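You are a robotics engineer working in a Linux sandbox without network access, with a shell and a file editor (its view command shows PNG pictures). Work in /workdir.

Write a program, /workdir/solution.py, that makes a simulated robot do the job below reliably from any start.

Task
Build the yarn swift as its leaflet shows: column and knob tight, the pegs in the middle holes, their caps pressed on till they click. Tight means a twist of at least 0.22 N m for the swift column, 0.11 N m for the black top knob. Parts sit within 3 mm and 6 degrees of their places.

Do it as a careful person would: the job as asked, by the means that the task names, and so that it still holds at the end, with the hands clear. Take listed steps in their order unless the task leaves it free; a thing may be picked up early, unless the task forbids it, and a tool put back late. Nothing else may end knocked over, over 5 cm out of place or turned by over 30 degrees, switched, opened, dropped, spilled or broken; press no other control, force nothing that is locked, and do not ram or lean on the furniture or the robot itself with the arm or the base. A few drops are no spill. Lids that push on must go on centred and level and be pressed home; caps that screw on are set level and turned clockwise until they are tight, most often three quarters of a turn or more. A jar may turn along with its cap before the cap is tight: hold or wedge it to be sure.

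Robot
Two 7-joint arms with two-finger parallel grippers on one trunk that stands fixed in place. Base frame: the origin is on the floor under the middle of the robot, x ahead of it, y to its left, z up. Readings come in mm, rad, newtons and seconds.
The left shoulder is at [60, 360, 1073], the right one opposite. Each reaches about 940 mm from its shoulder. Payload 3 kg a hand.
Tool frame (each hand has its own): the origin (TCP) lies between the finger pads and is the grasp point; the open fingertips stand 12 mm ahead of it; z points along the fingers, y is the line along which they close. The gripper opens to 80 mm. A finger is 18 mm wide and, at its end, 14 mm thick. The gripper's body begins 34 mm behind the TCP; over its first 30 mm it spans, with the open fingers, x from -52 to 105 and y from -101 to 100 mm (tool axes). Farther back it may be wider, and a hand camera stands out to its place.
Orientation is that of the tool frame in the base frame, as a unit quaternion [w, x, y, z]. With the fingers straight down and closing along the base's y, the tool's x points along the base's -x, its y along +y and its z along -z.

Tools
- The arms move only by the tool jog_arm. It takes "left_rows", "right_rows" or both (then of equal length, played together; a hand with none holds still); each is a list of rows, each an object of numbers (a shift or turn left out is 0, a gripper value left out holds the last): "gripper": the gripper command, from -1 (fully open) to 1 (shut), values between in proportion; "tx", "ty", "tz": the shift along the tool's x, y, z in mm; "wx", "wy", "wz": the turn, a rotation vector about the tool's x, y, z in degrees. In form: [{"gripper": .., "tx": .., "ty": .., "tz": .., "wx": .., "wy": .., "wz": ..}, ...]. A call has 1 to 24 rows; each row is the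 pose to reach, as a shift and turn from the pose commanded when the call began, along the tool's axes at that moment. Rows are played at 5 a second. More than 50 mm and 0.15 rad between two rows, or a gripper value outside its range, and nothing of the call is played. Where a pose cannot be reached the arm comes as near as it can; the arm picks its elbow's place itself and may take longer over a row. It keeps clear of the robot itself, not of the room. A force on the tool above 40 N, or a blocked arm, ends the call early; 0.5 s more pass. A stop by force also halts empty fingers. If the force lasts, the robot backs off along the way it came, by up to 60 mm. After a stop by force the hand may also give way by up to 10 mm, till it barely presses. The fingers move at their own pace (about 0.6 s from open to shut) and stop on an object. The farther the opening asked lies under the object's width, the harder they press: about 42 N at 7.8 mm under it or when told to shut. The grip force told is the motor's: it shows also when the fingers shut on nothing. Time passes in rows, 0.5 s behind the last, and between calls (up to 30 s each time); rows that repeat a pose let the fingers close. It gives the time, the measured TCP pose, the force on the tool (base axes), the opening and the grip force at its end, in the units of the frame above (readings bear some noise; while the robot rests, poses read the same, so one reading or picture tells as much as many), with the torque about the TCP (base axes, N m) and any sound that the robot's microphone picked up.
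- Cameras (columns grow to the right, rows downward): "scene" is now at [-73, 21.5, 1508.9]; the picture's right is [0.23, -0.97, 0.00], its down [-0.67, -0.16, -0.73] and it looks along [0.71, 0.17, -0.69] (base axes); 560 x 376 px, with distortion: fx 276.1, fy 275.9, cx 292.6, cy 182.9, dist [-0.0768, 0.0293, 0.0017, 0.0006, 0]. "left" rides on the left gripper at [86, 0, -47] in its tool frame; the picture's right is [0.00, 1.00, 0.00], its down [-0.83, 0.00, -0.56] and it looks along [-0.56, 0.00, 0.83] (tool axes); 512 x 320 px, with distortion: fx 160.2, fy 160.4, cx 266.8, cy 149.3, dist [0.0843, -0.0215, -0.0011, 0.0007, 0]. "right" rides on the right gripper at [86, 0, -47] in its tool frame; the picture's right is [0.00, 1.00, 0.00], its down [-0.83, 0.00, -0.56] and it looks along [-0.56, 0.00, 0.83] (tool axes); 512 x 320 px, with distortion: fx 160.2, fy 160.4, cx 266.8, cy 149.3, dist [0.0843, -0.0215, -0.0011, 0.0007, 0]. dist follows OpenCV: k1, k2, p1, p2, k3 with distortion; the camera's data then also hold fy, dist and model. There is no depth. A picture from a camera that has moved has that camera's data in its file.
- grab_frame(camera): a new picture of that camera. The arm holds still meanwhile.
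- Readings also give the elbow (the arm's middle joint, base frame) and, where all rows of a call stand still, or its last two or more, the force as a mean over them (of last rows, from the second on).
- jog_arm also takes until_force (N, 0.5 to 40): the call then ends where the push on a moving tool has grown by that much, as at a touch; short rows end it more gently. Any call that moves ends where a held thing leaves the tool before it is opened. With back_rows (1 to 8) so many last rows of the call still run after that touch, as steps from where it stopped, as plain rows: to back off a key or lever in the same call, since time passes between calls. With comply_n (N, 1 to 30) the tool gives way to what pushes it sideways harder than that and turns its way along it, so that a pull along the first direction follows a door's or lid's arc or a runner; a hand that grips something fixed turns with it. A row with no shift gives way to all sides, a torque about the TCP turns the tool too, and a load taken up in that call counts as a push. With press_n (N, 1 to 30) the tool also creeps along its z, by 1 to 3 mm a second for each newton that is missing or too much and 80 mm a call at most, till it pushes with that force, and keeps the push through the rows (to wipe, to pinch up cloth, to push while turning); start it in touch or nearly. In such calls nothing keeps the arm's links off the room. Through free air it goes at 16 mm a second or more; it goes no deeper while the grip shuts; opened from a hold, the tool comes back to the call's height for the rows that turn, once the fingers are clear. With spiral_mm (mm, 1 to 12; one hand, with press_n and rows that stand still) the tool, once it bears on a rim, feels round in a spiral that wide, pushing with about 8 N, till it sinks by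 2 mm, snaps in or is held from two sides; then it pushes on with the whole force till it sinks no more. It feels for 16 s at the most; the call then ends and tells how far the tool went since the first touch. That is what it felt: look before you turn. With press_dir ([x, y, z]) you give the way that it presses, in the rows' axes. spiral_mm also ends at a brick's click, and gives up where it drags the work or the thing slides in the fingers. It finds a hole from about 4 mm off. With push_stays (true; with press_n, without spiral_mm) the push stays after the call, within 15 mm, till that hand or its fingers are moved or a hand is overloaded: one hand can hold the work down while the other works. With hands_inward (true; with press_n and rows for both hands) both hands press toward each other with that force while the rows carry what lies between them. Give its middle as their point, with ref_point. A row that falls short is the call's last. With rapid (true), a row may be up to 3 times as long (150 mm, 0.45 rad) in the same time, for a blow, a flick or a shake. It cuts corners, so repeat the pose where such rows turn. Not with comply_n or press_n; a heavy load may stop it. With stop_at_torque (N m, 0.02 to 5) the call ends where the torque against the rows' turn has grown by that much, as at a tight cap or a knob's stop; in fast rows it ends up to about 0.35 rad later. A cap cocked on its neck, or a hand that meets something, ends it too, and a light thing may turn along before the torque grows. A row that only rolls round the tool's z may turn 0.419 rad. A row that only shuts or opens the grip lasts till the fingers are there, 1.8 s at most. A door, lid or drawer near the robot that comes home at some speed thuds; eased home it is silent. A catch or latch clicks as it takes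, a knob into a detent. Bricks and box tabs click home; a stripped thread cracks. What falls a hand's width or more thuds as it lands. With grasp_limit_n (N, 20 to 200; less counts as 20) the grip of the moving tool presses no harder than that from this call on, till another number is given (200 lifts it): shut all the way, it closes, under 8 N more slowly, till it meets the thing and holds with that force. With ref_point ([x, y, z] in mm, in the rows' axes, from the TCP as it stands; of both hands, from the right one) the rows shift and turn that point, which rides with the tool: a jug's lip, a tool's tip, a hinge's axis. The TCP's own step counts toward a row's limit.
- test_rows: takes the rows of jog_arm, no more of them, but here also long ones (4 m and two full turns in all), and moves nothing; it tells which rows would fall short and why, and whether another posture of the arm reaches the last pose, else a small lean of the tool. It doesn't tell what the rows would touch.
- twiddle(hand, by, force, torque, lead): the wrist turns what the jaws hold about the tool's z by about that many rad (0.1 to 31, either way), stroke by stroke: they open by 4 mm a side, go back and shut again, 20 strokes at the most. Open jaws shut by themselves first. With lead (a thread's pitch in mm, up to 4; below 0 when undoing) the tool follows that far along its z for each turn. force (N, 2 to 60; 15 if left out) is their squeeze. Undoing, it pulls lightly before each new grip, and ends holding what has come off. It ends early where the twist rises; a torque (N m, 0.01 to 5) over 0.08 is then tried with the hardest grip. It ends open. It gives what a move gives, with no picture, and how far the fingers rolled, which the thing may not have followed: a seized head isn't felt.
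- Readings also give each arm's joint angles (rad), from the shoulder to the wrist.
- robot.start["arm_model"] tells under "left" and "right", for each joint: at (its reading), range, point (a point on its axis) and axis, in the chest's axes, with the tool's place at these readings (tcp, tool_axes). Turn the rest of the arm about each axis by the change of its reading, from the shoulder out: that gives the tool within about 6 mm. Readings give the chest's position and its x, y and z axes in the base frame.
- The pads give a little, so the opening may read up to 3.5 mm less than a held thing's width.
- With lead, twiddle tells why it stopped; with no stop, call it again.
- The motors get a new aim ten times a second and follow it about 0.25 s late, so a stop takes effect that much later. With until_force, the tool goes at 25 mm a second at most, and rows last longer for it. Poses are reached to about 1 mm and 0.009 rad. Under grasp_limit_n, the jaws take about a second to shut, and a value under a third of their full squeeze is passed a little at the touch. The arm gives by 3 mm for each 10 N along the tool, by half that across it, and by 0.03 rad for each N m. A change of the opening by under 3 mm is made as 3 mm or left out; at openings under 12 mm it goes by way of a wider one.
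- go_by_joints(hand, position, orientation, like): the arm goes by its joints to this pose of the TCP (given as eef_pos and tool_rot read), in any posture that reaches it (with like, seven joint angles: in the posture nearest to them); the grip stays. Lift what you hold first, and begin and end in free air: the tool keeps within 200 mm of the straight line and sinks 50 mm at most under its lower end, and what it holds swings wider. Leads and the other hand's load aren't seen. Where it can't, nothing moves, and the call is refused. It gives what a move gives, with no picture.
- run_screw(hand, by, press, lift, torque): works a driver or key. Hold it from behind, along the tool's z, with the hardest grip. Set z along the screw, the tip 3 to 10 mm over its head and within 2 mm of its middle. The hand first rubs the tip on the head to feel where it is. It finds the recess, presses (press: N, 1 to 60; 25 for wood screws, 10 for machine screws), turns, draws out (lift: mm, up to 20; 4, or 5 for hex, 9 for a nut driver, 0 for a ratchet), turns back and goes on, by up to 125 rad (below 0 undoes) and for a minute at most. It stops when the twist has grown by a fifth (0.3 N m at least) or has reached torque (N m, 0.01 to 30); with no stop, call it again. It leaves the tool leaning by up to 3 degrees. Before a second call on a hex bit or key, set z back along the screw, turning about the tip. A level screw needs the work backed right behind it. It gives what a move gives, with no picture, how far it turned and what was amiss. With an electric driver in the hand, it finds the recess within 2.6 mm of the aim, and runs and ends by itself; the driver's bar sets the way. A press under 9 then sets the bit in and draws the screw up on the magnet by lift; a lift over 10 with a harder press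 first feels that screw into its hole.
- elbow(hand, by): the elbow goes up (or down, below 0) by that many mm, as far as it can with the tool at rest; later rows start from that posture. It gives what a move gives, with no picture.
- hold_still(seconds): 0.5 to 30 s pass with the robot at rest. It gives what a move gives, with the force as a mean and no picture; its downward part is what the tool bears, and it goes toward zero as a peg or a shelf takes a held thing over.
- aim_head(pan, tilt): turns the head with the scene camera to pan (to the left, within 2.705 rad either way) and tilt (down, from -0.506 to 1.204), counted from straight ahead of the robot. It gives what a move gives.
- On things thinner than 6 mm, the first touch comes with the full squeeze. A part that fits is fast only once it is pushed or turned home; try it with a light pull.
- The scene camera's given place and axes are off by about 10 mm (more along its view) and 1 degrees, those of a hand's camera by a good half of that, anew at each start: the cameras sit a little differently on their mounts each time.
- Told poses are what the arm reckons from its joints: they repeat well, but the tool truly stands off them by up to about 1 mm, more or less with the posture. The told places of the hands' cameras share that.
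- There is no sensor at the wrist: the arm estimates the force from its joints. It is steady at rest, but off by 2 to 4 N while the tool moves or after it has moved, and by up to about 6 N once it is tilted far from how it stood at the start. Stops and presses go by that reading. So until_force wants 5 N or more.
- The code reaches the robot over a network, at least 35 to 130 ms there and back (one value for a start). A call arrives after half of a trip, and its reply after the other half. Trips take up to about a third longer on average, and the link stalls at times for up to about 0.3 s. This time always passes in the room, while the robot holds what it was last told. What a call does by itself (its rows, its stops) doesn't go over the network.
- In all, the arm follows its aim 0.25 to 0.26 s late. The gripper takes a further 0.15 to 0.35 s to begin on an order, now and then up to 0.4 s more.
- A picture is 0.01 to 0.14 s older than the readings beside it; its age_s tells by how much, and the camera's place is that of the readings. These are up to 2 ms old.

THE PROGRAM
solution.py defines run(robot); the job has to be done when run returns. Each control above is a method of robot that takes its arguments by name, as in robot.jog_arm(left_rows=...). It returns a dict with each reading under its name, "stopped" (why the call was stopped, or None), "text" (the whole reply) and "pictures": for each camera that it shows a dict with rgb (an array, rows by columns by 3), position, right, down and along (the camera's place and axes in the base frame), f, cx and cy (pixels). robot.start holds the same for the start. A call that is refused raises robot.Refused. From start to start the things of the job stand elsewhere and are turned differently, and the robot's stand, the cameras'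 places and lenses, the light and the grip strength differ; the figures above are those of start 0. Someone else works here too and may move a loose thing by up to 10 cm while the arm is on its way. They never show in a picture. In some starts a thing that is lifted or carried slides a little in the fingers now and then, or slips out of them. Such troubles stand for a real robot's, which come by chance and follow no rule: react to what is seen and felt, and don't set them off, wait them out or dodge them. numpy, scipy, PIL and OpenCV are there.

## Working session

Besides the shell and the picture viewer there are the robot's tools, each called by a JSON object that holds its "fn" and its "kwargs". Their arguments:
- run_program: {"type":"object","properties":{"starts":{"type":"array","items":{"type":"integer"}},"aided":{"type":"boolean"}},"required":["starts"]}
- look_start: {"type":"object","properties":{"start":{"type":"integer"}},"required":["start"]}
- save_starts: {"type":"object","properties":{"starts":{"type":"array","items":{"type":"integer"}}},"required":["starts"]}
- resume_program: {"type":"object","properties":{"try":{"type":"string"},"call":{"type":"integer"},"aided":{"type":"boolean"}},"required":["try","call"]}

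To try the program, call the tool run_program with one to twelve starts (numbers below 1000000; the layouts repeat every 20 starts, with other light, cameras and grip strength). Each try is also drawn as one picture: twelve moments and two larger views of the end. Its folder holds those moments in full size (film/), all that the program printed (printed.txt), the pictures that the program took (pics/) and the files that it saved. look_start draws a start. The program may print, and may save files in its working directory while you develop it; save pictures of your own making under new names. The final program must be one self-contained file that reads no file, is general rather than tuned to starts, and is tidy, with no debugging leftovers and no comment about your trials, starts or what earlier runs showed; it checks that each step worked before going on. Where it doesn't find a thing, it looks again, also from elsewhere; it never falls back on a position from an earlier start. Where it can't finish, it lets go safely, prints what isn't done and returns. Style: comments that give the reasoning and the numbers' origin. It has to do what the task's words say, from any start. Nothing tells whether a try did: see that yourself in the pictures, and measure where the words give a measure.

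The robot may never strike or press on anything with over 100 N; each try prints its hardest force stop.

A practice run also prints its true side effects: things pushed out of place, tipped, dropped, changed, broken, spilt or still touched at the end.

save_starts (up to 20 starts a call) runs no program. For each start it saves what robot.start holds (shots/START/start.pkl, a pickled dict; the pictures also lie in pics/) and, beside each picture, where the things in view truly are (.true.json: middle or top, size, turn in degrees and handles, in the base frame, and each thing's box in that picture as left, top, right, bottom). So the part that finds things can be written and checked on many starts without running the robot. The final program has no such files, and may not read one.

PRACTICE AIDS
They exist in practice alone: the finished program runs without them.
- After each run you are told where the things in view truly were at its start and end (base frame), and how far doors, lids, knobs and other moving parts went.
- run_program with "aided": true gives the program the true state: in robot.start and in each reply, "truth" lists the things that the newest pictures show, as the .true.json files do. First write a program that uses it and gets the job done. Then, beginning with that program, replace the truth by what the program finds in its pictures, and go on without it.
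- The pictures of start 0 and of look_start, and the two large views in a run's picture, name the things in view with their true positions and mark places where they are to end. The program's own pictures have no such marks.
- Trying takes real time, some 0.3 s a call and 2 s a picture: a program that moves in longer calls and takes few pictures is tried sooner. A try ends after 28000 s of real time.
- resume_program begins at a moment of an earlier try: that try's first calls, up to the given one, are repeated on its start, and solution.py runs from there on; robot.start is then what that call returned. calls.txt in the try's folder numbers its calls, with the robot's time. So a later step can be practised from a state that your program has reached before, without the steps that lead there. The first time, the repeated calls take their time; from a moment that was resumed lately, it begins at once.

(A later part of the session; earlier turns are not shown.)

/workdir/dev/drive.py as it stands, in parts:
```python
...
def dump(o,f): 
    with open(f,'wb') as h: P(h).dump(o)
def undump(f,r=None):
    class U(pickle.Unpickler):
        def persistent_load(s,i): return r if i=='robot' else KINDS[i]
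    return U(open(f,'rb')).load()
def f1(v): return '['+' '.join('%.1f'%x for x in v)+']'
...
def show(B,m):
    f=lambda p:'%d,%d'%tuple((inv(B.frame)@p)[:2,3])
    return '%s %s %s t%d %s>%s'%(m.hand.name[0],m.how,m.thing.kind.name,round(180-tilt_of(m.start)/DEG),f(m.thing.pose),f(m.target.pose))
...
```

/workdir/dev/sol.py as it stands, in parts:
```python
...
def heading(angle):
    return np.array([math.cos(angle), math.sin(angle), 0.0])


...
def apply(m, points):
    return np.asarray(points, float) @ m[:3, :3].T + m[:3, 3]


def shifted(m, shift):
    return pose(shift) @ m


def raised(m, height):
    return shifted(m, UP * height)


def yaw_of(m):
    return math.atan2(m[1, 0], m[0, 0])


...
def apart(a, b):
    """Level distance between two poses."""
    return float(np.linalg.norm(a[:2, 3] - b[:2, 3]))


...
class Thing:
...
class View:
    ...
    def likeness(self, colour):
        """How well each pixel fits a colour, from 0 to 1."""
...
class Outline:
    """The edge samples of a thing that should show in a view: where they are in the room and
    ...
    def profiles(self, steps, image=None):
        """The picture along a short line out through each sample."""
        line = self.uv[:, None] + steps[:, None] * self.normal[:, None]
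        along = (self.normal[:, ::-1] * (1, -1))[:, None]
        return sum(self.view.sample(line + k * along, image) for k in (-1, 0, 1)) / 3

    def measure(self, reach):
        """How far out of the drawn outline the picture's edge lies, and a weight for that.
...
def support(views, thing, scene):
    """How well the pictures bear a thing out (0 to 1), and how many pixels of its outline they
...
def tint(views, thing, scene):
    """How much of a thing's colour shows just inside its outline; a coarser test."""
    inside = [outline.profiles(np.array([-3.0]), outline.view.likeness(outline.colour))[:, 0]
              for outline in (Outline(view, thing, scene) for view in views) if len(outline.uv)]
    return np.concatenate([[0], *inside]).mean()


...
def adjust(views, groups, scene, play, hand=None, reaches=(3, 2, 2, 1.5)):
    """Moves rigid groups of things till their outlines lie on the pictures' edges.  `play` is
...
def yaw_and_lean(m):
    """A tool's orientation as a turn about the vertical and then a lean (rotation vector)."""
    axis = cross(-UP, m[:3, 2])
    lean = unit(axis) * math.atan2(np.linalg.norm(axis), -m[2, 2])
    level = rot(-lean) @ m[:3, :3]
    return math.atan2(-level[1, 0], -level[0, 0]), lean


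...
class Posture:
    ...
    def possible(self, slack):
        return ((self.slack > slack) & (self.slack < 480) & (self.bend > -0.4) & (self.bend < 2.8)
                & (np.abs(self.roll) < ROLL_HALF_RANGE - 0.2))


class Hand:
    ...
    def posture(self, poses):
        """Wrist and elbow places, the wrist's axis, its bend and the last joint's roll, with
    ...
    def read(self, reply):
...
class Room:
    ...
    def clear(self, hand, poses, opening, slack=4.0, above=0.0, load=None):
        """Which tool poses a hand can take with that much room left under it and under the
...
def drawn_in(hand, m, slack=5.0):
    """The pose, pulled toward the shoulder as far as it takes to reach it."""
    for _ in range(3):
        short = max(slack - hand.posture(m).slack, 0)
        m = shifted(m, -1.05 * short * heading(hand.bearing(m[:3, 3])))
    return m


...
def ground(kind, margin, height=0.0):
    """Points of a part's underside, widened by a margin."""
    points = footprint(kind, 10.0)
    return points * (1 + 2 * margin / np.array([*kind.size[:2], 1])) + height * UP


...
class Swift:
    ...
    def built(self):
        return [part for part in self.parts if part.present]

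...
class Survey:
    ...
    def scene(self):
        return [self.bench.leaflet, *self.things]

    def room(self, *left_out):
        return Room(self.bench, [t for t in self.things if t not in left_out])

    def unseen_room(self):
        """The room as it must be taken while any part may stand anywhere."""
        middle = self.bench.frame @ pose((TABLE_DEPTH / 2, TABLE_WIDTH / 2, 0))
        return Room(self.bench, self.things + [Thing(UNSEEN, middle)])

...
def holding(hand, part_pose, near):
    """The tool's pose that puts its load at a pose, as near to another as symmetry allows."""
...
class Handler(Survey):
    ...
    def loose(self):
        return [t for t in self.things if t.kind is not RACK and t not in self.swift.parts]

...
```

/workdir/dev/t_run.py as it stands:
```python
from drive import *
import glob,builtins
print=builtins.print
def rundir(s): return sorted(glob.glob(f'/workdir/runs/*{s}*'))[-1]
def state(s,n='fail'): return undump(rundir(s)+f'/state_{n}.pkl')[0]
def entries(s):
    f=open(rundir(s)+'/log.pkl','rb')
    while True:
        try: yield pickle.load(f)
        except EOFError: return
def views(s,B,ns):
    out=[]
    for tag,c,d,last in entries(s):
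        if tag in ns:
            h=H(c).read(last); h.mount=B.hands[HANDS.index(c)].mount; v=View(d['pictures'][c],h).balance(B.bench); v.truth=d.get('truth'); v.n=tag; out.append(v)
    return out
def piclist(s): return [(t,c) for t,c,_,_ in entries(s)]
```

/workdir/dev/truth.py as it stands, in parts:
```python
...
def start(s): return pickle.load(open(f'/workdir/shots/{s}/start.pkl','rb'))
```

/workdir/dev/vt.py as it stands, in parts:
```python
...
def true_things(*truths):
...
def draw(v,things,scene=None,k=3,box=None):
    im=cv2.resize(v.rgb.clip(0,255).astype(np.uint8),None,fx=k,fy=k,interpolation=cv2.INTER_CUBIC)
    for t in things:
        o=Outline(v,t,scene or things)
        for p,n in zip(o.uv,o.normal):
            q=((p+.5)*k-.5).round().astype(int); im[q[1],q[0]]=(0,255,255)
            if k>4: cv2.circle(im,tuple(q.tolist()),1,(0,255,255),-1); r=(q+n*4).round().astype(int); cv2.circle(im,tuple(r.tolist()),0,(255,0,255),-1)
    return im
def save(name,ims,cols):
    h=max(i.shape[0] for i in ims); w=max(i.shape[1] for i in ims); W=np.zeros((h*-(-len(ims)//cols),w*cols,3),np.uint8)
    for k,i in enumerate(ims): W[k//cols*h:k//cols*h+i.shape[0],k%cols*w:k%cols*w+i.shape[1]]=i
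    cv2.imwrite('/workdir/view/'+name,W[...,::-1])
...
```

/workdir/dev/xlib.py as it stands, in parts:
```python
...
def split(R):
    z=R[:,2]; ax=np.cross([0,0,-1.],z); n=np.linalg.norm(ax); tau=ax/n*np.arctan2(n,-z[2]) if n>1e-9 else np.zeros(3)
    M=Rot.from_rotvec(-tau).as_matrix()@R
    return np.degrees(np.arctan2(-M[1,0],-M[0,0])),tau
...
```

```bash
cd /workdir/runs; for d in 035_*; do echo "== $d"; grep -n -E "TROUBLE|!#|now|Error|END|prepared|Stuck" $d/out.txt | grep -v "heard: snap" | cut -c1-230; done; ls 035_start160
```

```text
== 035_start160
4:prepared cpu 48 17 things; site [150.0 300.0 165.0]
33:#107 TROUBLE no clear way for the right hand @ ['carry', 'set_down', 'go', 'route']
37:   now pale  d[-0.3 -0.2 0.0] y0.6 cross d[-0.0 0.0 0.0] y-0.2 studd d[-0.1 0.0 0.0] y0.5 dark  d[-1.4 -0.2 0.0] y0.4 brass d[-0.4 -0.6 0.0] white d[-0.3 -0.6 0.0] green d[-0.3 -0.2 0.0] green d[0.7 0.7 0.0] colum d[0.4 -0.4 0.
229:#650 TROUBLE the black knob doesn't show on the swift @ ['mount', 'insert', 'line_up', 'refit_swift']
232:   now green d[-0.1 -0.3 0.0] green d[1.0 -0.2 0.0] green d[0.1 0.3 0.0] green d[0.8 0.2 0.0] | tilted: []
313:#786 TROUBLE the black knob doesn't show on the swift @ ['mount', 'insert', 'line_up', 'refit_swift']
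316:     !#791 stopped in row 1: the force on the tool passed its limit at 40 N (the readings [] z 12 op 31.1
317:   now green d[0.5 0.8 0.0] green d[-0.6 0.4 0.0] | tilted: []
369:END #873 t=1343 cpu 141 mem 279
== 035_start161
6:prepared cpu 40 17 things; site [150.0 340.0 0.0]
21:#75 TROUBLE no clear way for the right hand @ ['carry', 'set_down', 'go', 'route']
26:   now cross d[0.0 0.2 0.0] y-0.5 pale  d[-1.1 -0.8 0.0] y-0.1 studd d[0.3 -0.2 0.0] y-0.3 dark  d[-0.7 -0.5 0.0] y0.3 brass d[-0.9 -0.8 0.0] white d[-0.4 0.1 0.0] green d[-0.2 0.4 0.0] green d[-0.6 -0.5 0.0] green d[-0.2 0.4 0
31:#109 TROUBLE no clear way for the right hand @ ['carry', 'set_down', 'go', 'route']
36:   now cross d[0.1 0.5 0.0] y-0.6 pale  d[-1.1 -0.3 0.0] y-0.0 studd d[0.5 0.2 0.0] y-0.2 dark  d[-0.5 0.1 0.0] y0.4 brass d[-0.6 -0.7 0.0] white d[-0.5 -0.0 0.0] green d[0.3 -0.0 0.0] green d[-0.4 -0.2 0.0] green d[0.2 0.8 0.0
42:#146 TROUBLE no clear way for the right hand @ ['carry', 'set_down', 'go', 'route']
46:   now cross d[0.1 0.1 0.0] y-0.5 pale  d[-0.8 -0.7 0.0] y-0.2 studd d[0.6 -0.2 0.0] y-0.3 dark  d[-0.3 0.1 0.0] y0.4 brass d[-0.7 -1.0 0.0] white d[-0.3 -0.2 0.0] green d[0.3 -0.5 0.0] green d[-0.6 -0.6 0.0] green d[0.0 0.2 0.
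51:#179 TROUBLE no clear way for the right hand @ ['carry', 'set_down', 'go', 'route']
57:   now cross d[-0.1 0.3 0.0] y-0.6 pale  d[-0.9 -0.4 0.0] y-0.1 studd d[0.3 0.2 0.0] y-0.4 dark  d[-0.5 -0.2 0.0] y0.4 brass d[-0.5 -0.7 0.0] white d[-0.5 0.2 0.0] green d[-0.1 -0.1 0.0] green d[-0.9 -0.6 0.0] green d[-0.1 0.5 
67:#224 TROUBLE no clear way for the right hand @ ['carry', 'take', 'grasp', 'go', 'route']
69:END #227 t=439 cpu 81 mem 278
== 035_start163
5:prepared cpu 77 17 things; site [180.0 340.0 -0.0]
48:#142 TROUBLE the pale arm isn't where it was @ ['drag', 'grasp', 'look_round']
50:   now cross d[0.2 -0.3 0.0] y0.1 pale  d[0.3 -0.2 0.0] y0.5 dark  d[-0.1 0.1 0.0] y-0.2 green d[0.6 0.2 0.0] green d[-0.3 -0.1 0.0] white d[-0.5 -0.1 0.0] green d[0.3 0.3 0.0] brass - black d[-0.7 0.1 0.0] green d[0.3 -0.1 0.0
53:#164 TROUBLE the pale arm isn't where it was @ ['drag', 'grasp', 'look_round']
54:   now cross d[-0.1 -0.3 0.0] y0.1 pale  d[0.1 -0.2 0.0] y0.4 dark  d[-0.4 0.0 0.0] y-0.2 green d[0.5 -0.2 0.0] green d[-0.6 -0.2 0.0] white d[-0.7 0.3 0.0] green d[0.4 0.4 0.0] brass - black d[-0.7 0.1 0.0] green d[-0.2 -0.4 0
57:#185 TROUBLE the pale arm isn't where it was @ ['drag', 'grasp', 'look_round']
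60:   now cross d[0.1 -0.3 0.0] y0.1 pale  d[0.3 0.0 0.0] y0.5 dark  d[-0.1 0.3 0.0] y-0.2 green d[0.5 0.1 0.0] green d[-0.2 -0.2 0.0] white d[-0.4 0.5 0.0] green d[0.2 0.0 0.0] brass - black d[-0.4 0.4 0.0] green d[0.3 -0.3 0.0] 
63:#209 TROUBLE the pale arm isn't where it was @ ['drag', 'grasp', 'look_round']
65:   now cross d[-0.2 -0.1 0.0] y0.1 pale  d[0.5 -0.1 0.0] y0.4 dark  d[0.1 0.2 0.0] y-0.2 green d[0.3 0.3 0.0] green d[-0.6 -0.1 0.0] white d[-0.4 0.3 0.0] green d[-0.2 1.2 0.0] brass - black d[-0.4 0.2 0.0] green d[-0.2 -0.2 0.
68:#231 TROUBLE the pale arm isn't where it was @ ['drag', 'grasp', 'look_round']
69:END #233 t=429 cpu 100 mem 280
== 035_start164
6:prepared cpu 34 17 things; site [210.0 380.0 45.0]
112:     !#281 stopped in row 4: the held thing left the tool; the commanded pose is now the  ['stopped in row 4: the held thing left the tool; '] z 32 op 0.0
113:#281 TROUBLE the left hand was stopped: stopped in row 4: the held thing left the tool;  @ ['mount', 'take', 'move']
117:   now green d[-0.3 1.0 0.0] green d[0.4 0.4 0.0] green d[0.8 1.0 0.0] black d[-0.3 0.3 0.0] brass d[-1.6 0.1 0.0] green d[-0.4 0.4 0.0] pale  d[-0.1 -0.2 0.0] y0.2 dark  d[0.1 0.4 0.0] y0.5 | tilted: []
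137:     !#335 stopped in row 7: the held thing left the tool; the commanded pose is now the  ['stopped in row 7: the held thing left the tool; '] z 142 op 0.0
138:#335 TROUBLE the left hand was stopped: stopped in row 7: the held thing left the tool;  @ ['mount', 'insert', 'line_up', 'move']
141:   now green d[-0.4 1.1 0.0] green d[-0.3 0.4 0.0] green d[-0.0 0.7 0.0] black d[-0.6 0.2 0.0] brass d[-1.3 -0.4 0.0] green d[-0.9 0.5 0.0] | tilted: []
159:    raise Stuck(f"not found: {[kind.name for kind in missing]}")
160:sol.Stuck: not found: ['dark arm']
== 035_start165
6:prepared cpu 41 17 things; site [135.0 340.0 30.0]
291:#592 TROUBLE the studded foot doesn't show on the swift @ ['mount', 'insert', 'line_up', 'refit_swift']
295:   now green d[0.5 0.1 0.0] green d[0.8 1.0 0.0] | tilted: []
303:#628 TROUBLE the studded foot doesn't show on the swift @ ['mount', 'insert', 'line_up', 'refit_swift']
306:   now green d[-0.5 0.8 0.0] green d[-0.5 0.8 0.0] | tilted: []
312:#661 TROUBLE the studded foot doesn't show on the swift @ ['mount', 'insert', 'line_up', 'refit_swift']
315:   now green d[-0.0 0.5 0.0] green d[0.5 1.3 0.0] | tilted: []
321:#694 TROUBLE the studded foot doesn't show on the swift @ ['mount', 'insert', 'line_up', 'refit_swift']
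324:   now green d[-0.1 0.6 0.0] green d[-0.2 1.0 0.0] | tilted: []
330:#727 TROUBLE the studded foot doesn't show on the swift @ ['mount', 'insert', 'line_up', 'refit_swift']
331:END #728 t=1188 cpu 125 mem 280
== 035_start166
6:prepared cpu 46 17 things; site [180.0 320.0 45.0]
27:#89 TROUBLE the studded foot isn't where it was @ ['carry', 'take', 'grasp', 'look_round']
29:   now pale  d[-0.3 -0.3 0.0] y-0.0 cross d[0.5 0.6 0.0] y-0.1 dark  d[-0.7 0.1 0.0] y0.1 studd d[-0.2 -0.1 0.0] y0.1 green d[-0.3 0.0 0.0] white d[0.5 0.1 0.0] green d[0.2 0.8 0.0] green d[-0.1 0.6 0.0] colum d[-0.4 -0.1 0.0] 
154:#368 TROUBLE the pale arm didn't go onto its seat @ ['mount', 'insert']
157:     !#374 stopped in row 8: the force on the tool passed its limit at 40 N (the readings [] z 16 op 25.6
160:   now dark  d[-0.8 0.0 0.0] y0.1 green d[-0.8 0.7 0.0] green d[-0.0 0.6 0.0] brass d[0.1 -0.5 0.0] black d[0.3 -0.3 0.0] green d[-0.5 0.1 0.0] green d[0.2 0.1 0.0] pale  d[-0.9 -0.4 0.0] y0.1 | tilted: []
389:END #822 t=1193 cpu 118 mem 278
== 035_start167
5:prepared cpu 41 17 things; site [180.0 340.0 165.0]
16:#58 TROUBLE no clear way for the right hand @ ['carry', 'take', 'grasp', 'go', 'route']
18:   now pale  d[-0.4 0.2 0.0] y-0.5 dark  d[-0.9 -1.4 0.0] y-0.1 cross d[-0.4 0.5 0.0] y-0.5 studd d[-0.0 0.5 0.0] y0.4 white d[0.4 -0.5 0.0] green d[-0.7 0.7 0.0] green d[-0.6 -0.7 0.0] black d[-1.1 -0.5 0.0] green d[-0.5 1.4 0
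20:#75 TROUBLE no clear way for the right hand @ ['carry', 'take', 'grasp', 'go', 'route']
22:   now pale  d[-0.2 0.2 0.0] y-0.3 dark  d[-0.9 -1.1 0.0] y-0.0 cross d[-0.4 -0.2 0.0] y-0.4 studd d[-0.0 0.1 0.0] y0.0 white d[0.4 -0.3 0.0] green d[-0.4 -0.0 0.0] green d[-0.4 -1.3 0.0] black d[-1.0 -0.7 0.0] green d[-0.3 0.3
24:#92 TROUBLE no clear way for the right hand @ ['carry', 'take', 'grasp', 'go', 'route']
26:   now pale  d[-0.5 0.1 0.0] y-0.3 dark  d[-1.1 -1.2 0.0] y-0.1 cross d[-0.1 -0.1 0.0] y-0.4 studd d[-0.2 0.3 0.0] y0.2 white d[0.3 -0.4 0.0] green d[-0.6 0.5 0.0] green d[-0.1 -0.6 0.0] black d[-1.1 -0.4 0.0] green d[0.0 0.6 0
28:#109 TROUBLE no clear way for the right hand @ ['carry', 'take', 'grasp', 'go', 'route']
30:   now pale  d[-0.3 0.1 0.0] y-0.3 dark  d[-0.9 -1.1 0.0] y-0.1 cross d[-0.3 -0.3 0.0] y-0.5 studd d[-0.2 -0.0 0.0] y-0.0 white d[0.3 -0.4 0.0] green d[-0.4 0.3 0.0] green d[-0.1 -1.2 0.0] black d[-0.8 -0.9 0.0] green d[-0.3 0.
179:#453 TROUBLE the black knob doesn't show on the swift @ ['mount', 'run_down', 'refit_swift']
181:END #456 t=747 cpu 97 mem 280
== 035_start169
6:prepared cpu 47 17 things; site [135.0 320.0 0.0]
16:#61 TROUBLE the dark arm isn't where it was @ ['drag', 'grasp', 'refit']
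18:   now cross d[-0.9 0.4 0.0] y0.3 pale  d[-0.9 -0.6 0.0] y0.4 studd d[-0.9 -0.1 0.0] y0.3 green d[-1.8 0.1 0.0] green d[-0.3 0.3 0.0] brass d[-1.8 -0.8 0.0] colum d[-0.3 -0.1 0.0] green d[-1.3 -0.1 0.0] black d[-0.6 -0.4 0.0] g
182:#433 TROUBLE the black knob doesn't show on the swift @ ['mount', 'run_down', 'refit_swift']
185:   now green d[0.1 0.2 0.0] green d[0.3 0.3 0.0] green d[-0.6 -0.6 0.0] green d[-0.5 0.2 0.0] | tilted: []
187:#456 TROUBLE the black knob doesn't show on the swift @ ['finish', 'tighten', 'refit_swift']
190:   now green d[-0.4 0.2 0.0] green d[-0.3 -0.1 0.0] green d[-0.9 -0.2 0.0] green d[-0.6 0.1 0.0] | tilted: []
192:#480 TROUBLE the black knob doesn't show on the swift @ ['finish', 'tighten', 'refit_swift']
194:   now green d[0.2 0.9 0.0] green d[-0.2 -0.2 0.0] green d[-0.8 -0.3 0.0] green d[-0.4 0.0 0.0] | tilted: []
196:#502 TROUBLE the black knob doesn't show on the swift @ ['finish', 'tighten', 'refit_swift']
197:END #505 t=818 cpu 93 mem 278
== 035_start170
6:prepared cpu 41 17 things; site [120.0 380.0 45.0]
23:     !#82 stopped in row 4: the held thing left the tool; the commanded pose is now the  ['stopped in row 4: the held thing left the tool; '] z 73 op 0.0
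24:#82 TROUBLE the left hand was stopped: stopped in row 4: the held thing left the tool;  @ ['carry', 'set_down', 'go', 'move']
26:   now cross d[0.4 -0.3 0.0] y0.4 pale  d[-0.5 -0.1 0.0] y-0.4 studd d[0.3 0.2 0.0] y0.1 dark  d[-0.6 0.1 0.0] y-0.1 white d[0.3 0.1 0.0] green d[0.6 0.4 0.0] green d[0.1 -0.1 0.0] green d[1.0 0.4 0.0] colum d[1.0 0.0 0.0] bras
28:#102 TROUBLE the dark arm isn't where it was @ ['carry', 'take', 'grasp', 'look_round']
31:   now cross d[0.3 -0.4 0.0] y0.4 pale  d[-0.6 -0.0 0.0] y-0.4 studd d[0.1 0.1 0.0] y0.1 dark  d[-0.6 0.1 0.0] y-0.2 white d[0.2 0.0 0.0] green d[0.0 -0.0 0.0] green d[-0.4 -0.4 0.0] green d[0.4 0.3 0.0] colum d[0.7 -0.3 0.0] b
235:#601 TROUBLE the green cap isn't where it was @ ['mount', 'take', 'grasp', 'look_round']
238:   now green d[-0.4 0.3 0.0] green d[-0.5 -0.2 0.0] green d[0.3 0.3 0.0] green d[2.1 -2.2 0.0] t0/180 | tilted: [('green peg cap', [601.0, 9.0, 754.0], 180)]
297:#697 TROUBLE a cap didn't click @ ['mount']
== 035_start173
5:prepared cpu 45 17 things; site [135.0 380.0 15.0]
9:#44 TROUBLE the brass washer isn't where it was @ ['carry', 'take', 'grasp', 'refit']
12:   now pale  d[0.3 -1.1 0.0] y-0.0 cross d[-0.3 -0.3 0.0] y-0.4 dark  d[0.0 -1.5 0.0] y0.2 studd d[0.8 -0.8 0.0] y0.1 white d[-0.1 -0.3 0.0] green d[-0.7 -1.2 0.0] black d[-0.3 -1.1 0.0] green d[-0.3 -0.9 0.0] green d[-0.1 -0.9
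34:#115 TROUBLE the dark arm isn't where it was @ ['carry', 'take', 'grasp', 'look_round']
36:   now pale  d[0.5 -1.3 0.0] y-0.0 cross d[-0.5 -0.6 0.0] y-0.5 dark  d[0.3 -1.8 0.0] y0.1 studd d[1.1 -0.9 0.0] y0.0 white d[0.2 -0.4 0.0] black d[-0.5 -1.5 0.0] green d[-0.5 -1.3 0.0] colum d[-0.1 -1.4 0.0] green d[-0.1 -0.5 
39:#137 TROUBLE the dark arm isn't where it was @ ['carry', 'take', 'grasp', 'look_round']
40:   now pale  d[0.2 -1.4 0.0] y-0.1 cross d[-0.6 -0.4 0.0] y-0.5 dark  d[-0.1 -1.8 0.0] y0.0 studd d[0.6 -0.9 0.0] y0.1 white d[-0.4 -0.5 0.0] black d[-0.4 -1.4 0.0] green d[-0.6 -1.0 0.0] colum d[-0.2 -1.6 0.0] green d[0.1 -0.3
188:#559 TROUBLE the cross foot doesn't show on the swift @ ['mount', 'finish', 'tighten', 'refit_swift']
191:   now green d[-0.1 -1.0 0.0] green d[0.4 -0.5 0.0] green d[0.2 -0.3 0.0] green d[0.5 -0.4 0.0] | tilted: []
227:#647 TROUBLE the black knob doesn't show on the swift @ ['mount', 'insert', 'line_up', 'refit_swift']
229:END #650 t=986 cpu 107 mem 279
calls.txt
film
film.png
log.pkl
out.txt
pics
printed.txt
solution.py
state_130.pkl
state_148.pkl
state_165.pkl
state_177.pkl
state_203.pkl
state_329.pkl
state_350.pkl
state_36.pkl
state_371.pkl
state_382.pkl
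state_409.pkl
state_428.pkl
state_51.pkl
state_594.pkl
state_614.pkl
state_636.pkl
state_66.pkl
state_671.pkl
state_691.pkl
state_710.pkl
state_741.pkl
state_773.pkl
state_78.pkl
state_808.pkl
state_840.pkl
state_95.pkl
trouble_107.pkl
trouble_650.pkl
trouble_786.pkl
```

```bash
cd /workdir/dev; cat > t1.py <<'E'
from t_run import *
for s,n in (('035_start160',107),('035_start161',75),('035_start161',224),('035_start167',58)):
    B=undump(rundir(s)+f'/trouble_{n}.pkl')[0]; m=B.move; h=m.hand; F=inv(B.bench.frame)
    print(s,n,show(B.bench,m),'load',h.load and h.load.kind.name)
    if h.load: goal=raised(holding(h,m.target.pose,m.end),20); room=B.room()
    else: goal=raised(m.start,TABLE_Z+HIGH-m.start[2,3]); room=B.unseen_room()
    for nm,p in (('aim',h.aim),('goal',goal),('mstart',m.start)):
        a=h.posture(p); y,l=yaw_and_lean(p)
        print('  ',nm,f1((F@p)[:3,3]),'yaw',round((y-yaw_of(B.bench.frame))/DEG),'lean',f1(l/DEG),'slack %.0f bend %.2f roll %.2f'%(a.slack,a.bend,a.roll))
    load = apply(h.load.pose, ground(h.load.kind, 0)) if h.load else None
    for nm,p in (('aim',h.aim),('goal',goal)):
        out=[]
        for up in range(0,300,22):
            q=drawn_in(h,raised(p,up)); a=h.posture(q)
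            out.append('%d%s'%(up,'+' if room.clear(h,q[None],max(h.opening,m.opening),2.0,18.0,load)[0] else ('-' if a.possible(2.) else 'x(b%.2f,r%.2f,s%.0f)'%(a.bend,a.roll,a.slack))))
        print('   ',nm,' '.join(out))
E
OMP_NUM_THREADS=1 python t1.py
```

```text
035_start160 107 r carry green cap t25 301,76>230,30 load green cap
   aim [301.0 76.1 35.1] yaw -159 lean [8.8 -23.4 0.0] slack 8 bend 0.59 roll -2.35
   goal [229.7 29.4 35.2] yaw -114 lean [22.8 -10.2 0.0] slack 65 bend 0.58 roll 2.67
   mstart [301.0 76.1 15.2] yaw -159 lean [8.9 -23.3 0.0] slack 3 bend 0.61 roll -2.35
    aim 0+ 22+ 44+ 66+ 88+ 110+ 132+ 154+ 176+ 198+ 220+ 242+ 264+ 286+
    goal 0x(b0.58,r2.67,s65) 22x(b0.60,r2.69,s69) 44x(b0.62,r2.70,s73) 66x(b0.64,r2.72,s75) 88x(b0.66,r2.74,s77) 110x(b0.69,r2.75,s78) 132x(b0.72,r2.77,s78) 154x(b0.75,r2.79,s78) 176x(b0.78,r2.81,s77) 198x(b0.82,r2.83,s75) 220x(b0.86,r2.84,s72) 242x(b0.90,r2.86,s69) 264x(b0.94,r2.88,s65) 286x(b0.98,r2.90,s60)
035_start161 75 r carry black knob t25 277,268>210,50 load black knob
   aim [277.7 268.2 41.8] yaw -150 lean [12.6 -21.6 0.0] slack 12 bend 0.56 roll -2.31
   goal [209.8 49.7 41.7] yaw -121 lean [21.5 -12.7 0.0] slack 143 bend 0.38 roll 2.60
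   mstart [277.8 268.1 22.0] yaw -150 lean [12.5 -21.6 0.0] slack 8 bend 0.57 roll -2.31
    aim 0+ 22+ 44+ 66+ 88+ 110+ 132+ 154+ 176+ 198+ 220+ 242+ 264+ 286+
    goal 0+ 22+ 44x(b0.42,r2.67,s152) 66x(b0.44,r2.70,s155) 88x(b0.47,r2.73,s157) 110x(b0.50,r2.76,s158) 132x(b0.53,r2.79,s159) 154x(b0.56,r2.82,s158) 176x(b0.60,r2.84,s157) 198x(b0.63,r2.87,s155) 220x(b0.67,r2.89,s152) 242x(b0.71,r2.92,s148) 264x(b0.76,r2.94,s143) 286x(b0.80,r2.96,s138)
035_start161 224 r carry green cap t47 383,87>29,30 load None
   aim [209.9 50.2 56.8] yaw -111 lean [23.3 -8.9 0.0] slack 137 bend 0.49 roll 2.47
   goal [376.6 81.0 135.0] yaw -134 lean [33.7 -32.7 0.0] slack 35 bend 0.42 roll 2.70
   mstart [376.6 81.0 15.3] yaw -134 lean [33.7 -32.7 0.0] slack 10 bend 0.40 roll 2.65
    aim 0- 22- 44- 66- 88+ 110+ 132+ 154+ 176x(b0.72,r2.68,s145) 198x(b0.76,r2.71,s142) 220x(b0.80,r2.73,s138) 242x(b0.84,r2.75,s133) 264x(b0.88,r2.77,s128) 286x(b0.92,r2.79,s122)
    goal 0x(b0.42,r2.70,s35) 22x(b0.43,r2.73,s38) 44x(b0.44,r2.76,s40) 66x(b0.46,r2.79,s41) 88x(b0.47,r2.83,s42) 110x(b0.49,r2.87,s42) 132x(b0.52,r2.90,s42) 154x(b0.54,r2.94,s41) 176x(b0.57,r2.97,s39) 198x(b0.60,r3.01,s36) 220x(b0.64,r3.04,s33) 242x(b0.68,r3.07,s29) 264x(b0.72,r3.11,s25) 286x(b0.76,r-3.14,s20)
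035_start167 58 r carry black knob t51 419,96>269,110 load None
   aim [-104.2 -345.0 295.4] yaw 0 lean [0.0 -0.0 0.0] slack 430 bend 1.05 roll 0.43
   goal [411.2 89.6 135.0] yaw -141 lean [32.1 -39.6 0.0] slack 41 bend 0.23 roll 2.65
   mstart [411.2 89.6 22.0] yaw -141 lean [32.1 -39.6 0.0] slack 14 bend 0.23 roll 2.55
    aim 0+ 22+ 44+ 66+ 88+ 110+ 132+ 154+ 176+ 198+ 220+ 242+ 264+ 286+
    goal 0- 22x(b0.23,r2.72,s44) 44x(b0.24,r2.78,s47) 66x(b0.25,r2.85,s49) 88x(b0.26,r2.91,s50) 110x(b0.28,r2.97,s51) 132x(b0.30,r3.03,s51) 154x(b0.32,r3.08,s51) 176x(b0.34,r3.13,s50) 198x(b0.37,r-3.11,s48) 220x(b0.41,r-3.07,s45) 242x(b0.44,r-3.03,s42) 264x(b0.48,r-3.00,s38) 286x(b0.52,r-2.96,s33)
```

```bash
cd /workdir/dev; cat > t2.py <<'E'
from t_run import *
ims=[]
for s,n,kind in (('035_start163',142,PALE_ARM),('035_start166',89,STUDDED_FOOT),('035_start170',102,DARK_ARM),('035_start173',115,DARK_ARM)):
    B=undump(rundir(s)+f'/trouble_{n}.pkl')[0]
    v=views(s,B,[n])[0]; t=[t for t in B.things if t.kind is kind][0]
    print(s,support([v],t,B.scene()),tint([v],t,B.scene()))
    ims.append(draw(v,[t],B.scene(),k=2))
save('a.png',ims,2)
E
OMP_NUM_THREADS=1 python t2.py
```

```text
035_start163 (np.float64(0.06408717475178982), np.float64(31.325171224330422)) 0.23432928230863825
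035_start166 (np.float64(0.12473861207737391), np.float64(38.560423267532336)) 0.0782461551826945
035_start170 (np.float64(0.122401640729216), np.float64(30.4369119758542)) 0.23177934049435153
035_start173 (np.float64(0.0240726857875425), np.float64(48.775322108363966)) 0.05375637714096517
```

View /workdir/view/a.png

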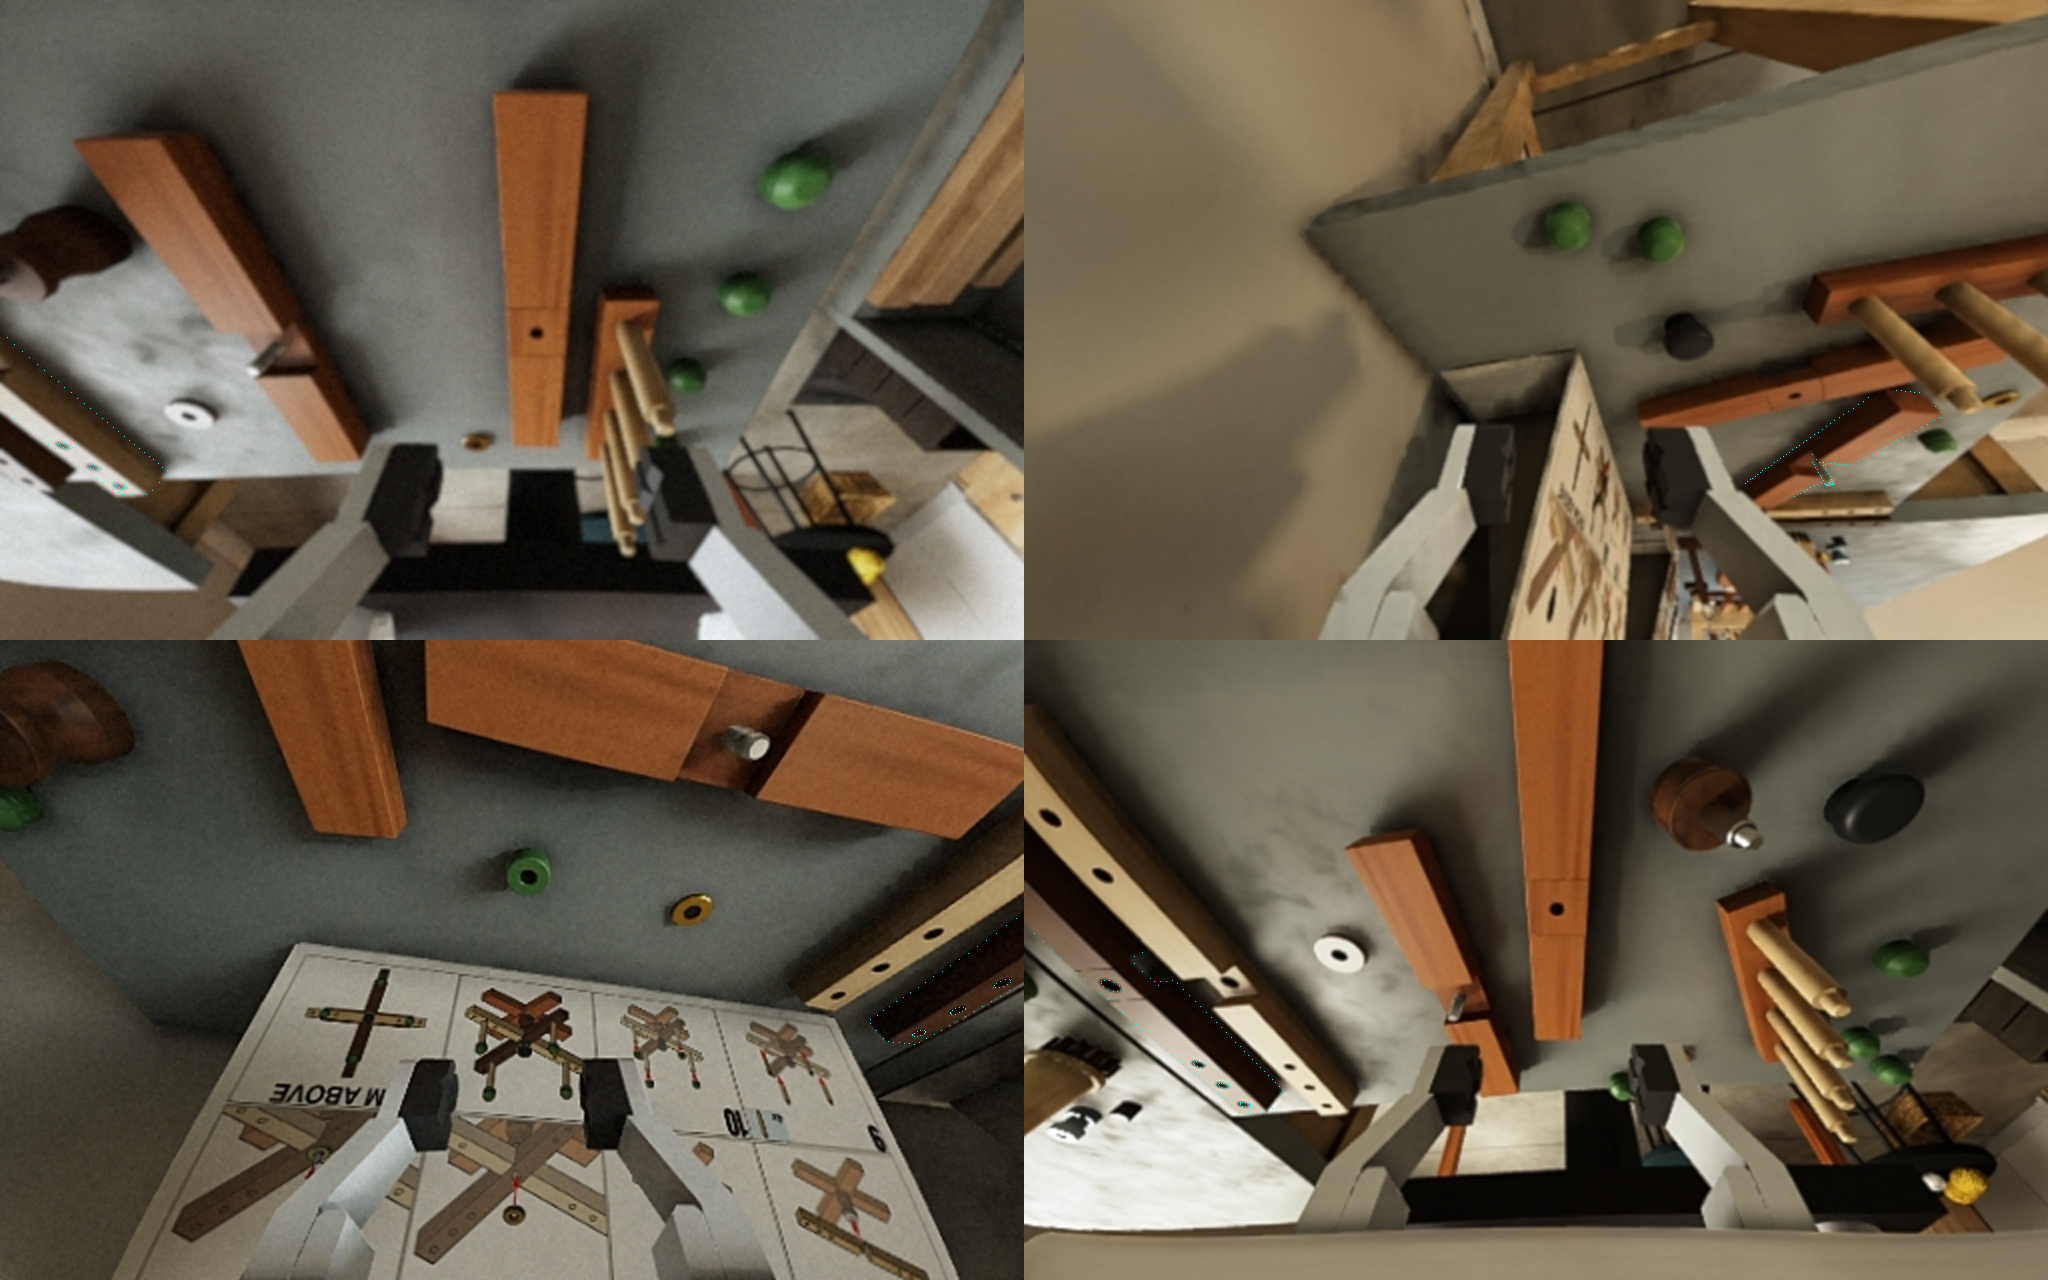

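```bash
cd /workdir/dev; cat > t3.py <<'E'
from t_run import *
import re,random
def parts(views, thing, scene):
    edges = colour = seen = 0.0
    for view in views:
        outline = Outline(view, thing, scene)
        if len(outline.uv):
            share = view.lens[0] / np.linalg.norm(outline.points - view.camera[:3, 3], axis=1)
            offset, weight = outline.measure(2)
            inside = outline.profiles(np.array([-1.8]), view.likeness(outline.colour))[:, 0]
            edges += share @ (weight * np.exp(-0.5 * (offset / 0.8) ** 2))
            colour += share @ np.where(outline.coloured, inside, 0.7)
            seen += share.sum()
    return edges/(seen+4), colour/(seen+4), seen
R=[]; rng=np.random.default_rng(0)
for s in (160,161,163,165,166,167,169,173):
    s='035_start%d'%s
    ns=sorted(int(re.findall(r'state_(\d+)',f)[0]) for f in glob.glob(rundir(s)+'/state_[0-9]*.pkl'))
    L=piclist(s)
    for n in ns:
        B=state(s,n); k=[t for t,c in L if t>n]
        if not k: continue
        v=views(s,B,k[:1])[0]
        T=true_things(v.truth)
        for t in B.loose():
            if not any(o.kind is t.kind and apart(o.pose,t.pose)<4 for o in T): continue
            known=t.pose
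            for moved_ in (0,1):
                if moved_: t.pose=shifted(known,rng.uniform(25,100)*heading(rng.uniform(0,7)))
                adjust([v],[[t]],B.scene(),LYING_FLAT/2,reaches=(3,2))
                R.append((s,k[0],t.kind.name,moved_,*parts([v],t,B.scene()),math.dist(t.place,v.camera[:3,3])))
            t.pose=known
pickle.dump(R,open('ev.pkl','wb'))
E
time OMP_NUM_THREADS=1 python t3.py; cat > t4.py <<'E'
import pickle,numpy as np
R=pickle.load(open('ev.pkl','rb'))
for name in sorted({r[2] for r in R}):
    for m in (0,1):
        A=np.array([r[4:7] for r in R if r[2]==name and r[3]==m and r[6]>20])
        q=[0,2,10,50] if m==0 else [50,75,90,98]
        if len(A): print(name.ljust(13),m,len(A),'edges',np.percentile(A[:,0],q).round(2),'colour',np.percentile(A[:,1],q).round(2),'sum',np.percentile(A[:,0]+A[:,1],q).round(2))
E
python t4.py
```

```text
black knob    0 49 edges [0.55 0.58 0.62 0.73] colour [0.38 0.42 0.57 0.69] sum [1.03 1.05 1.24 1.43]
black knob    1 45 edges [0.08 0.12 0.16 0.2 ] colour [0.   0.   0.07 0.22] sum [0.09 0.15 0.22 0.29]
brass washer  0 49 edges [0.45 0.46 0.51 0.68] colour [0.09 0.2  0.23 0.68] sum [0.67 0.73 0.78 1.32]
brass washer  1 37 edges [0.03 0.09 0.14 0.17] colour [0. 0. 0. 0.] sum [0.03 0.09 0.14 0.17]
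column        0 56 edges [0.46 0.5  0.55 0.65] colour [0.35 0.38 0.44 0.71] sum [1.   1.03 1.19 1.34]
column        1 50 edges [0.13 0.19 0.29 0.34] colour [0.41 0.45 0.48 0.52] sum [0.56 0.62 0.69 0.8 ]
cross foot    0 60 edges [0.53 0.56 0.63 0.75] colour [0.33 0.4  0.56 0.81] sum [0.96 1.01 1.19 1.58]
cross foot    1 57 edges [0.14 0.25 0.33 0.44] colour [0.23 0.37 0.5  0.57] sum [0.38 0.54 0.67 0.91]
dark arm      0 48 edges [0.6  0.61 0.63 0.74] colour [0.05 0.05 0.52 0.78] sum [0.65 0.68 1.26 1.54]
dark arm      1 48 edges [0.22 0.27 0.34 0.46] colour [0.23 0.33 0.5  0.74] sum [0.43 0.6  0.75 1.19]
green cap     0 183 edges [0.38 0.41 0.46 0.58] colour [0.27 0.5  0.68 0.83] sum [0.87 1.13 1.27 1.38]
green cap     1 136 edges [0.07 0.12 0.18 0.25] colour [0.   0.   0.   0.19] sum [0.07 0.12 0.2  0.4 ]
pale arm      0 59 edges [0.48 0.49 0.57 0.72] colour [0.16 0.17 0.29 0.83] sum [0.64 0.65 1.01 1.52]
pale arm      1 56 edges [0.17 0.28 0.35 0.42] colour [0.24 0.48 0.52 0.69] sum [0.4  0.7  0.81 1.08]
peg           0 204 edges [0.42 0.48 0.54 0.68] colour [0.3  0.6  0.72 0.84] sum [0.97 1.22 1.3  1.51]
peg           1 224 edges [0.16 0.22 0.3  0.54] colour [0.03 0.16 0.42 0.8 ] sum [0.21 0.36 0.64 1.19]
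studded foot  0 38 edges [0.53 0.55 0.58 0.65] colour [0.23 0.29 0.35 0.63] sum [0.76 0.84 0.97 1.27]
studded foot  1 40 edges [0.14 0.19 0.3  0.38] colour [0.26 0.41 0.48 0.57] sum [0.45 0.58 0.71 0.83]
white ring    0 44 edges [0.56 0.6  0.63 0.7 ] colour [0.58 0.6  0.62 0.71] sum [1.26 1.26 1.3  1.38]
white ring    1 25 edges [0.04 0.1  0.14 0.16] colour [0.07 0.11 0.16 0.18] sum [0.13 0.18 0.21 0.24]
real	0m31.550s
user	0m25.786s
sys	0m5.553s
```

```bash
cd /workdir/dev; cat > t2.py <<'E'
from t_run import *
exec(open('t3.py').read().split('R=[]')[0].split('import re,random')[1])
ims=[]
for s,n,kind in (('035_start160',650,KNOB),('035_start167',453,KNOB),('035_start169',433,KNOB),('035_start169',456,KNOB),('035_start173',647,KNOB),('035_start173',559,CROSS_FOOT),('035_start165',592,STUDDED_FOOT)):
    B=undump(rundir(s)+f'/trouble_{n}.pkl')[0]
    v=views(s,B,[n])[0]; t=[t for t in B.things if t.kind is kind][0]
    h=B.busy
    if h.load: v.load=[Thing(h.load.kind,v.tool@h.load.pose)]
    print(s,np.round(parts([v],t,B.scene()),2),[(x['name'][:5],x['centre'],x['yaw']) for x in v.truth if KN.get(x['name'].split()[0]) is kind],t.place,yaw_of(t.pose)/DEG)
    ims.append(draw(v,B.swift.built(),B.scene(),k=2)[:, 150:874])
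save('a.png',ims,3)
E
OMP_NUM_THREADS=1 python t2.py
```

```text
035_start160 [ 0.61  0.   25.98] [('black', [717.0, 174.0, 851.0], 132.0)] [717.42 174.22 837.47] 141.33266289945146
035_start167 [ 0.49  0.3  87.92] [('black', [645.0, 212.0, 854.0], -177.0)] [645.22 213.22 841.23] 163.9954675800639
035_start169 [ 0.5   0.26 93.51] [('black', [651.0, 44.0, 855.0], 72.0)] [650.66  44.24 842.92] -0.36762762914943875
035_start169 [ 0.6   0.15 76.47] [('black', [651.0, 44.0, 855.0], 72.0)] [650.2   44.19 842.67] -0.1949091873628023
035_start173 [ 0.59  0.19 23.84] [('black', [652.0, 106.0, 851.0], 171.0)] [652.64 105.11 837.63] 45.056380793595004
035_start173 [ 0.25  0.25 31.09] [('cross', [652.0, 107.0, 756.0], 138.0)] [652.09 106.25 745.22] 131.60792152327235
035_start165 [ 0.61  0.22 43.4 ] [('studd', [655.0, 22.0, 762.0], 28.0)] [654.49  22.5  744.89] 28.41532542872511
```

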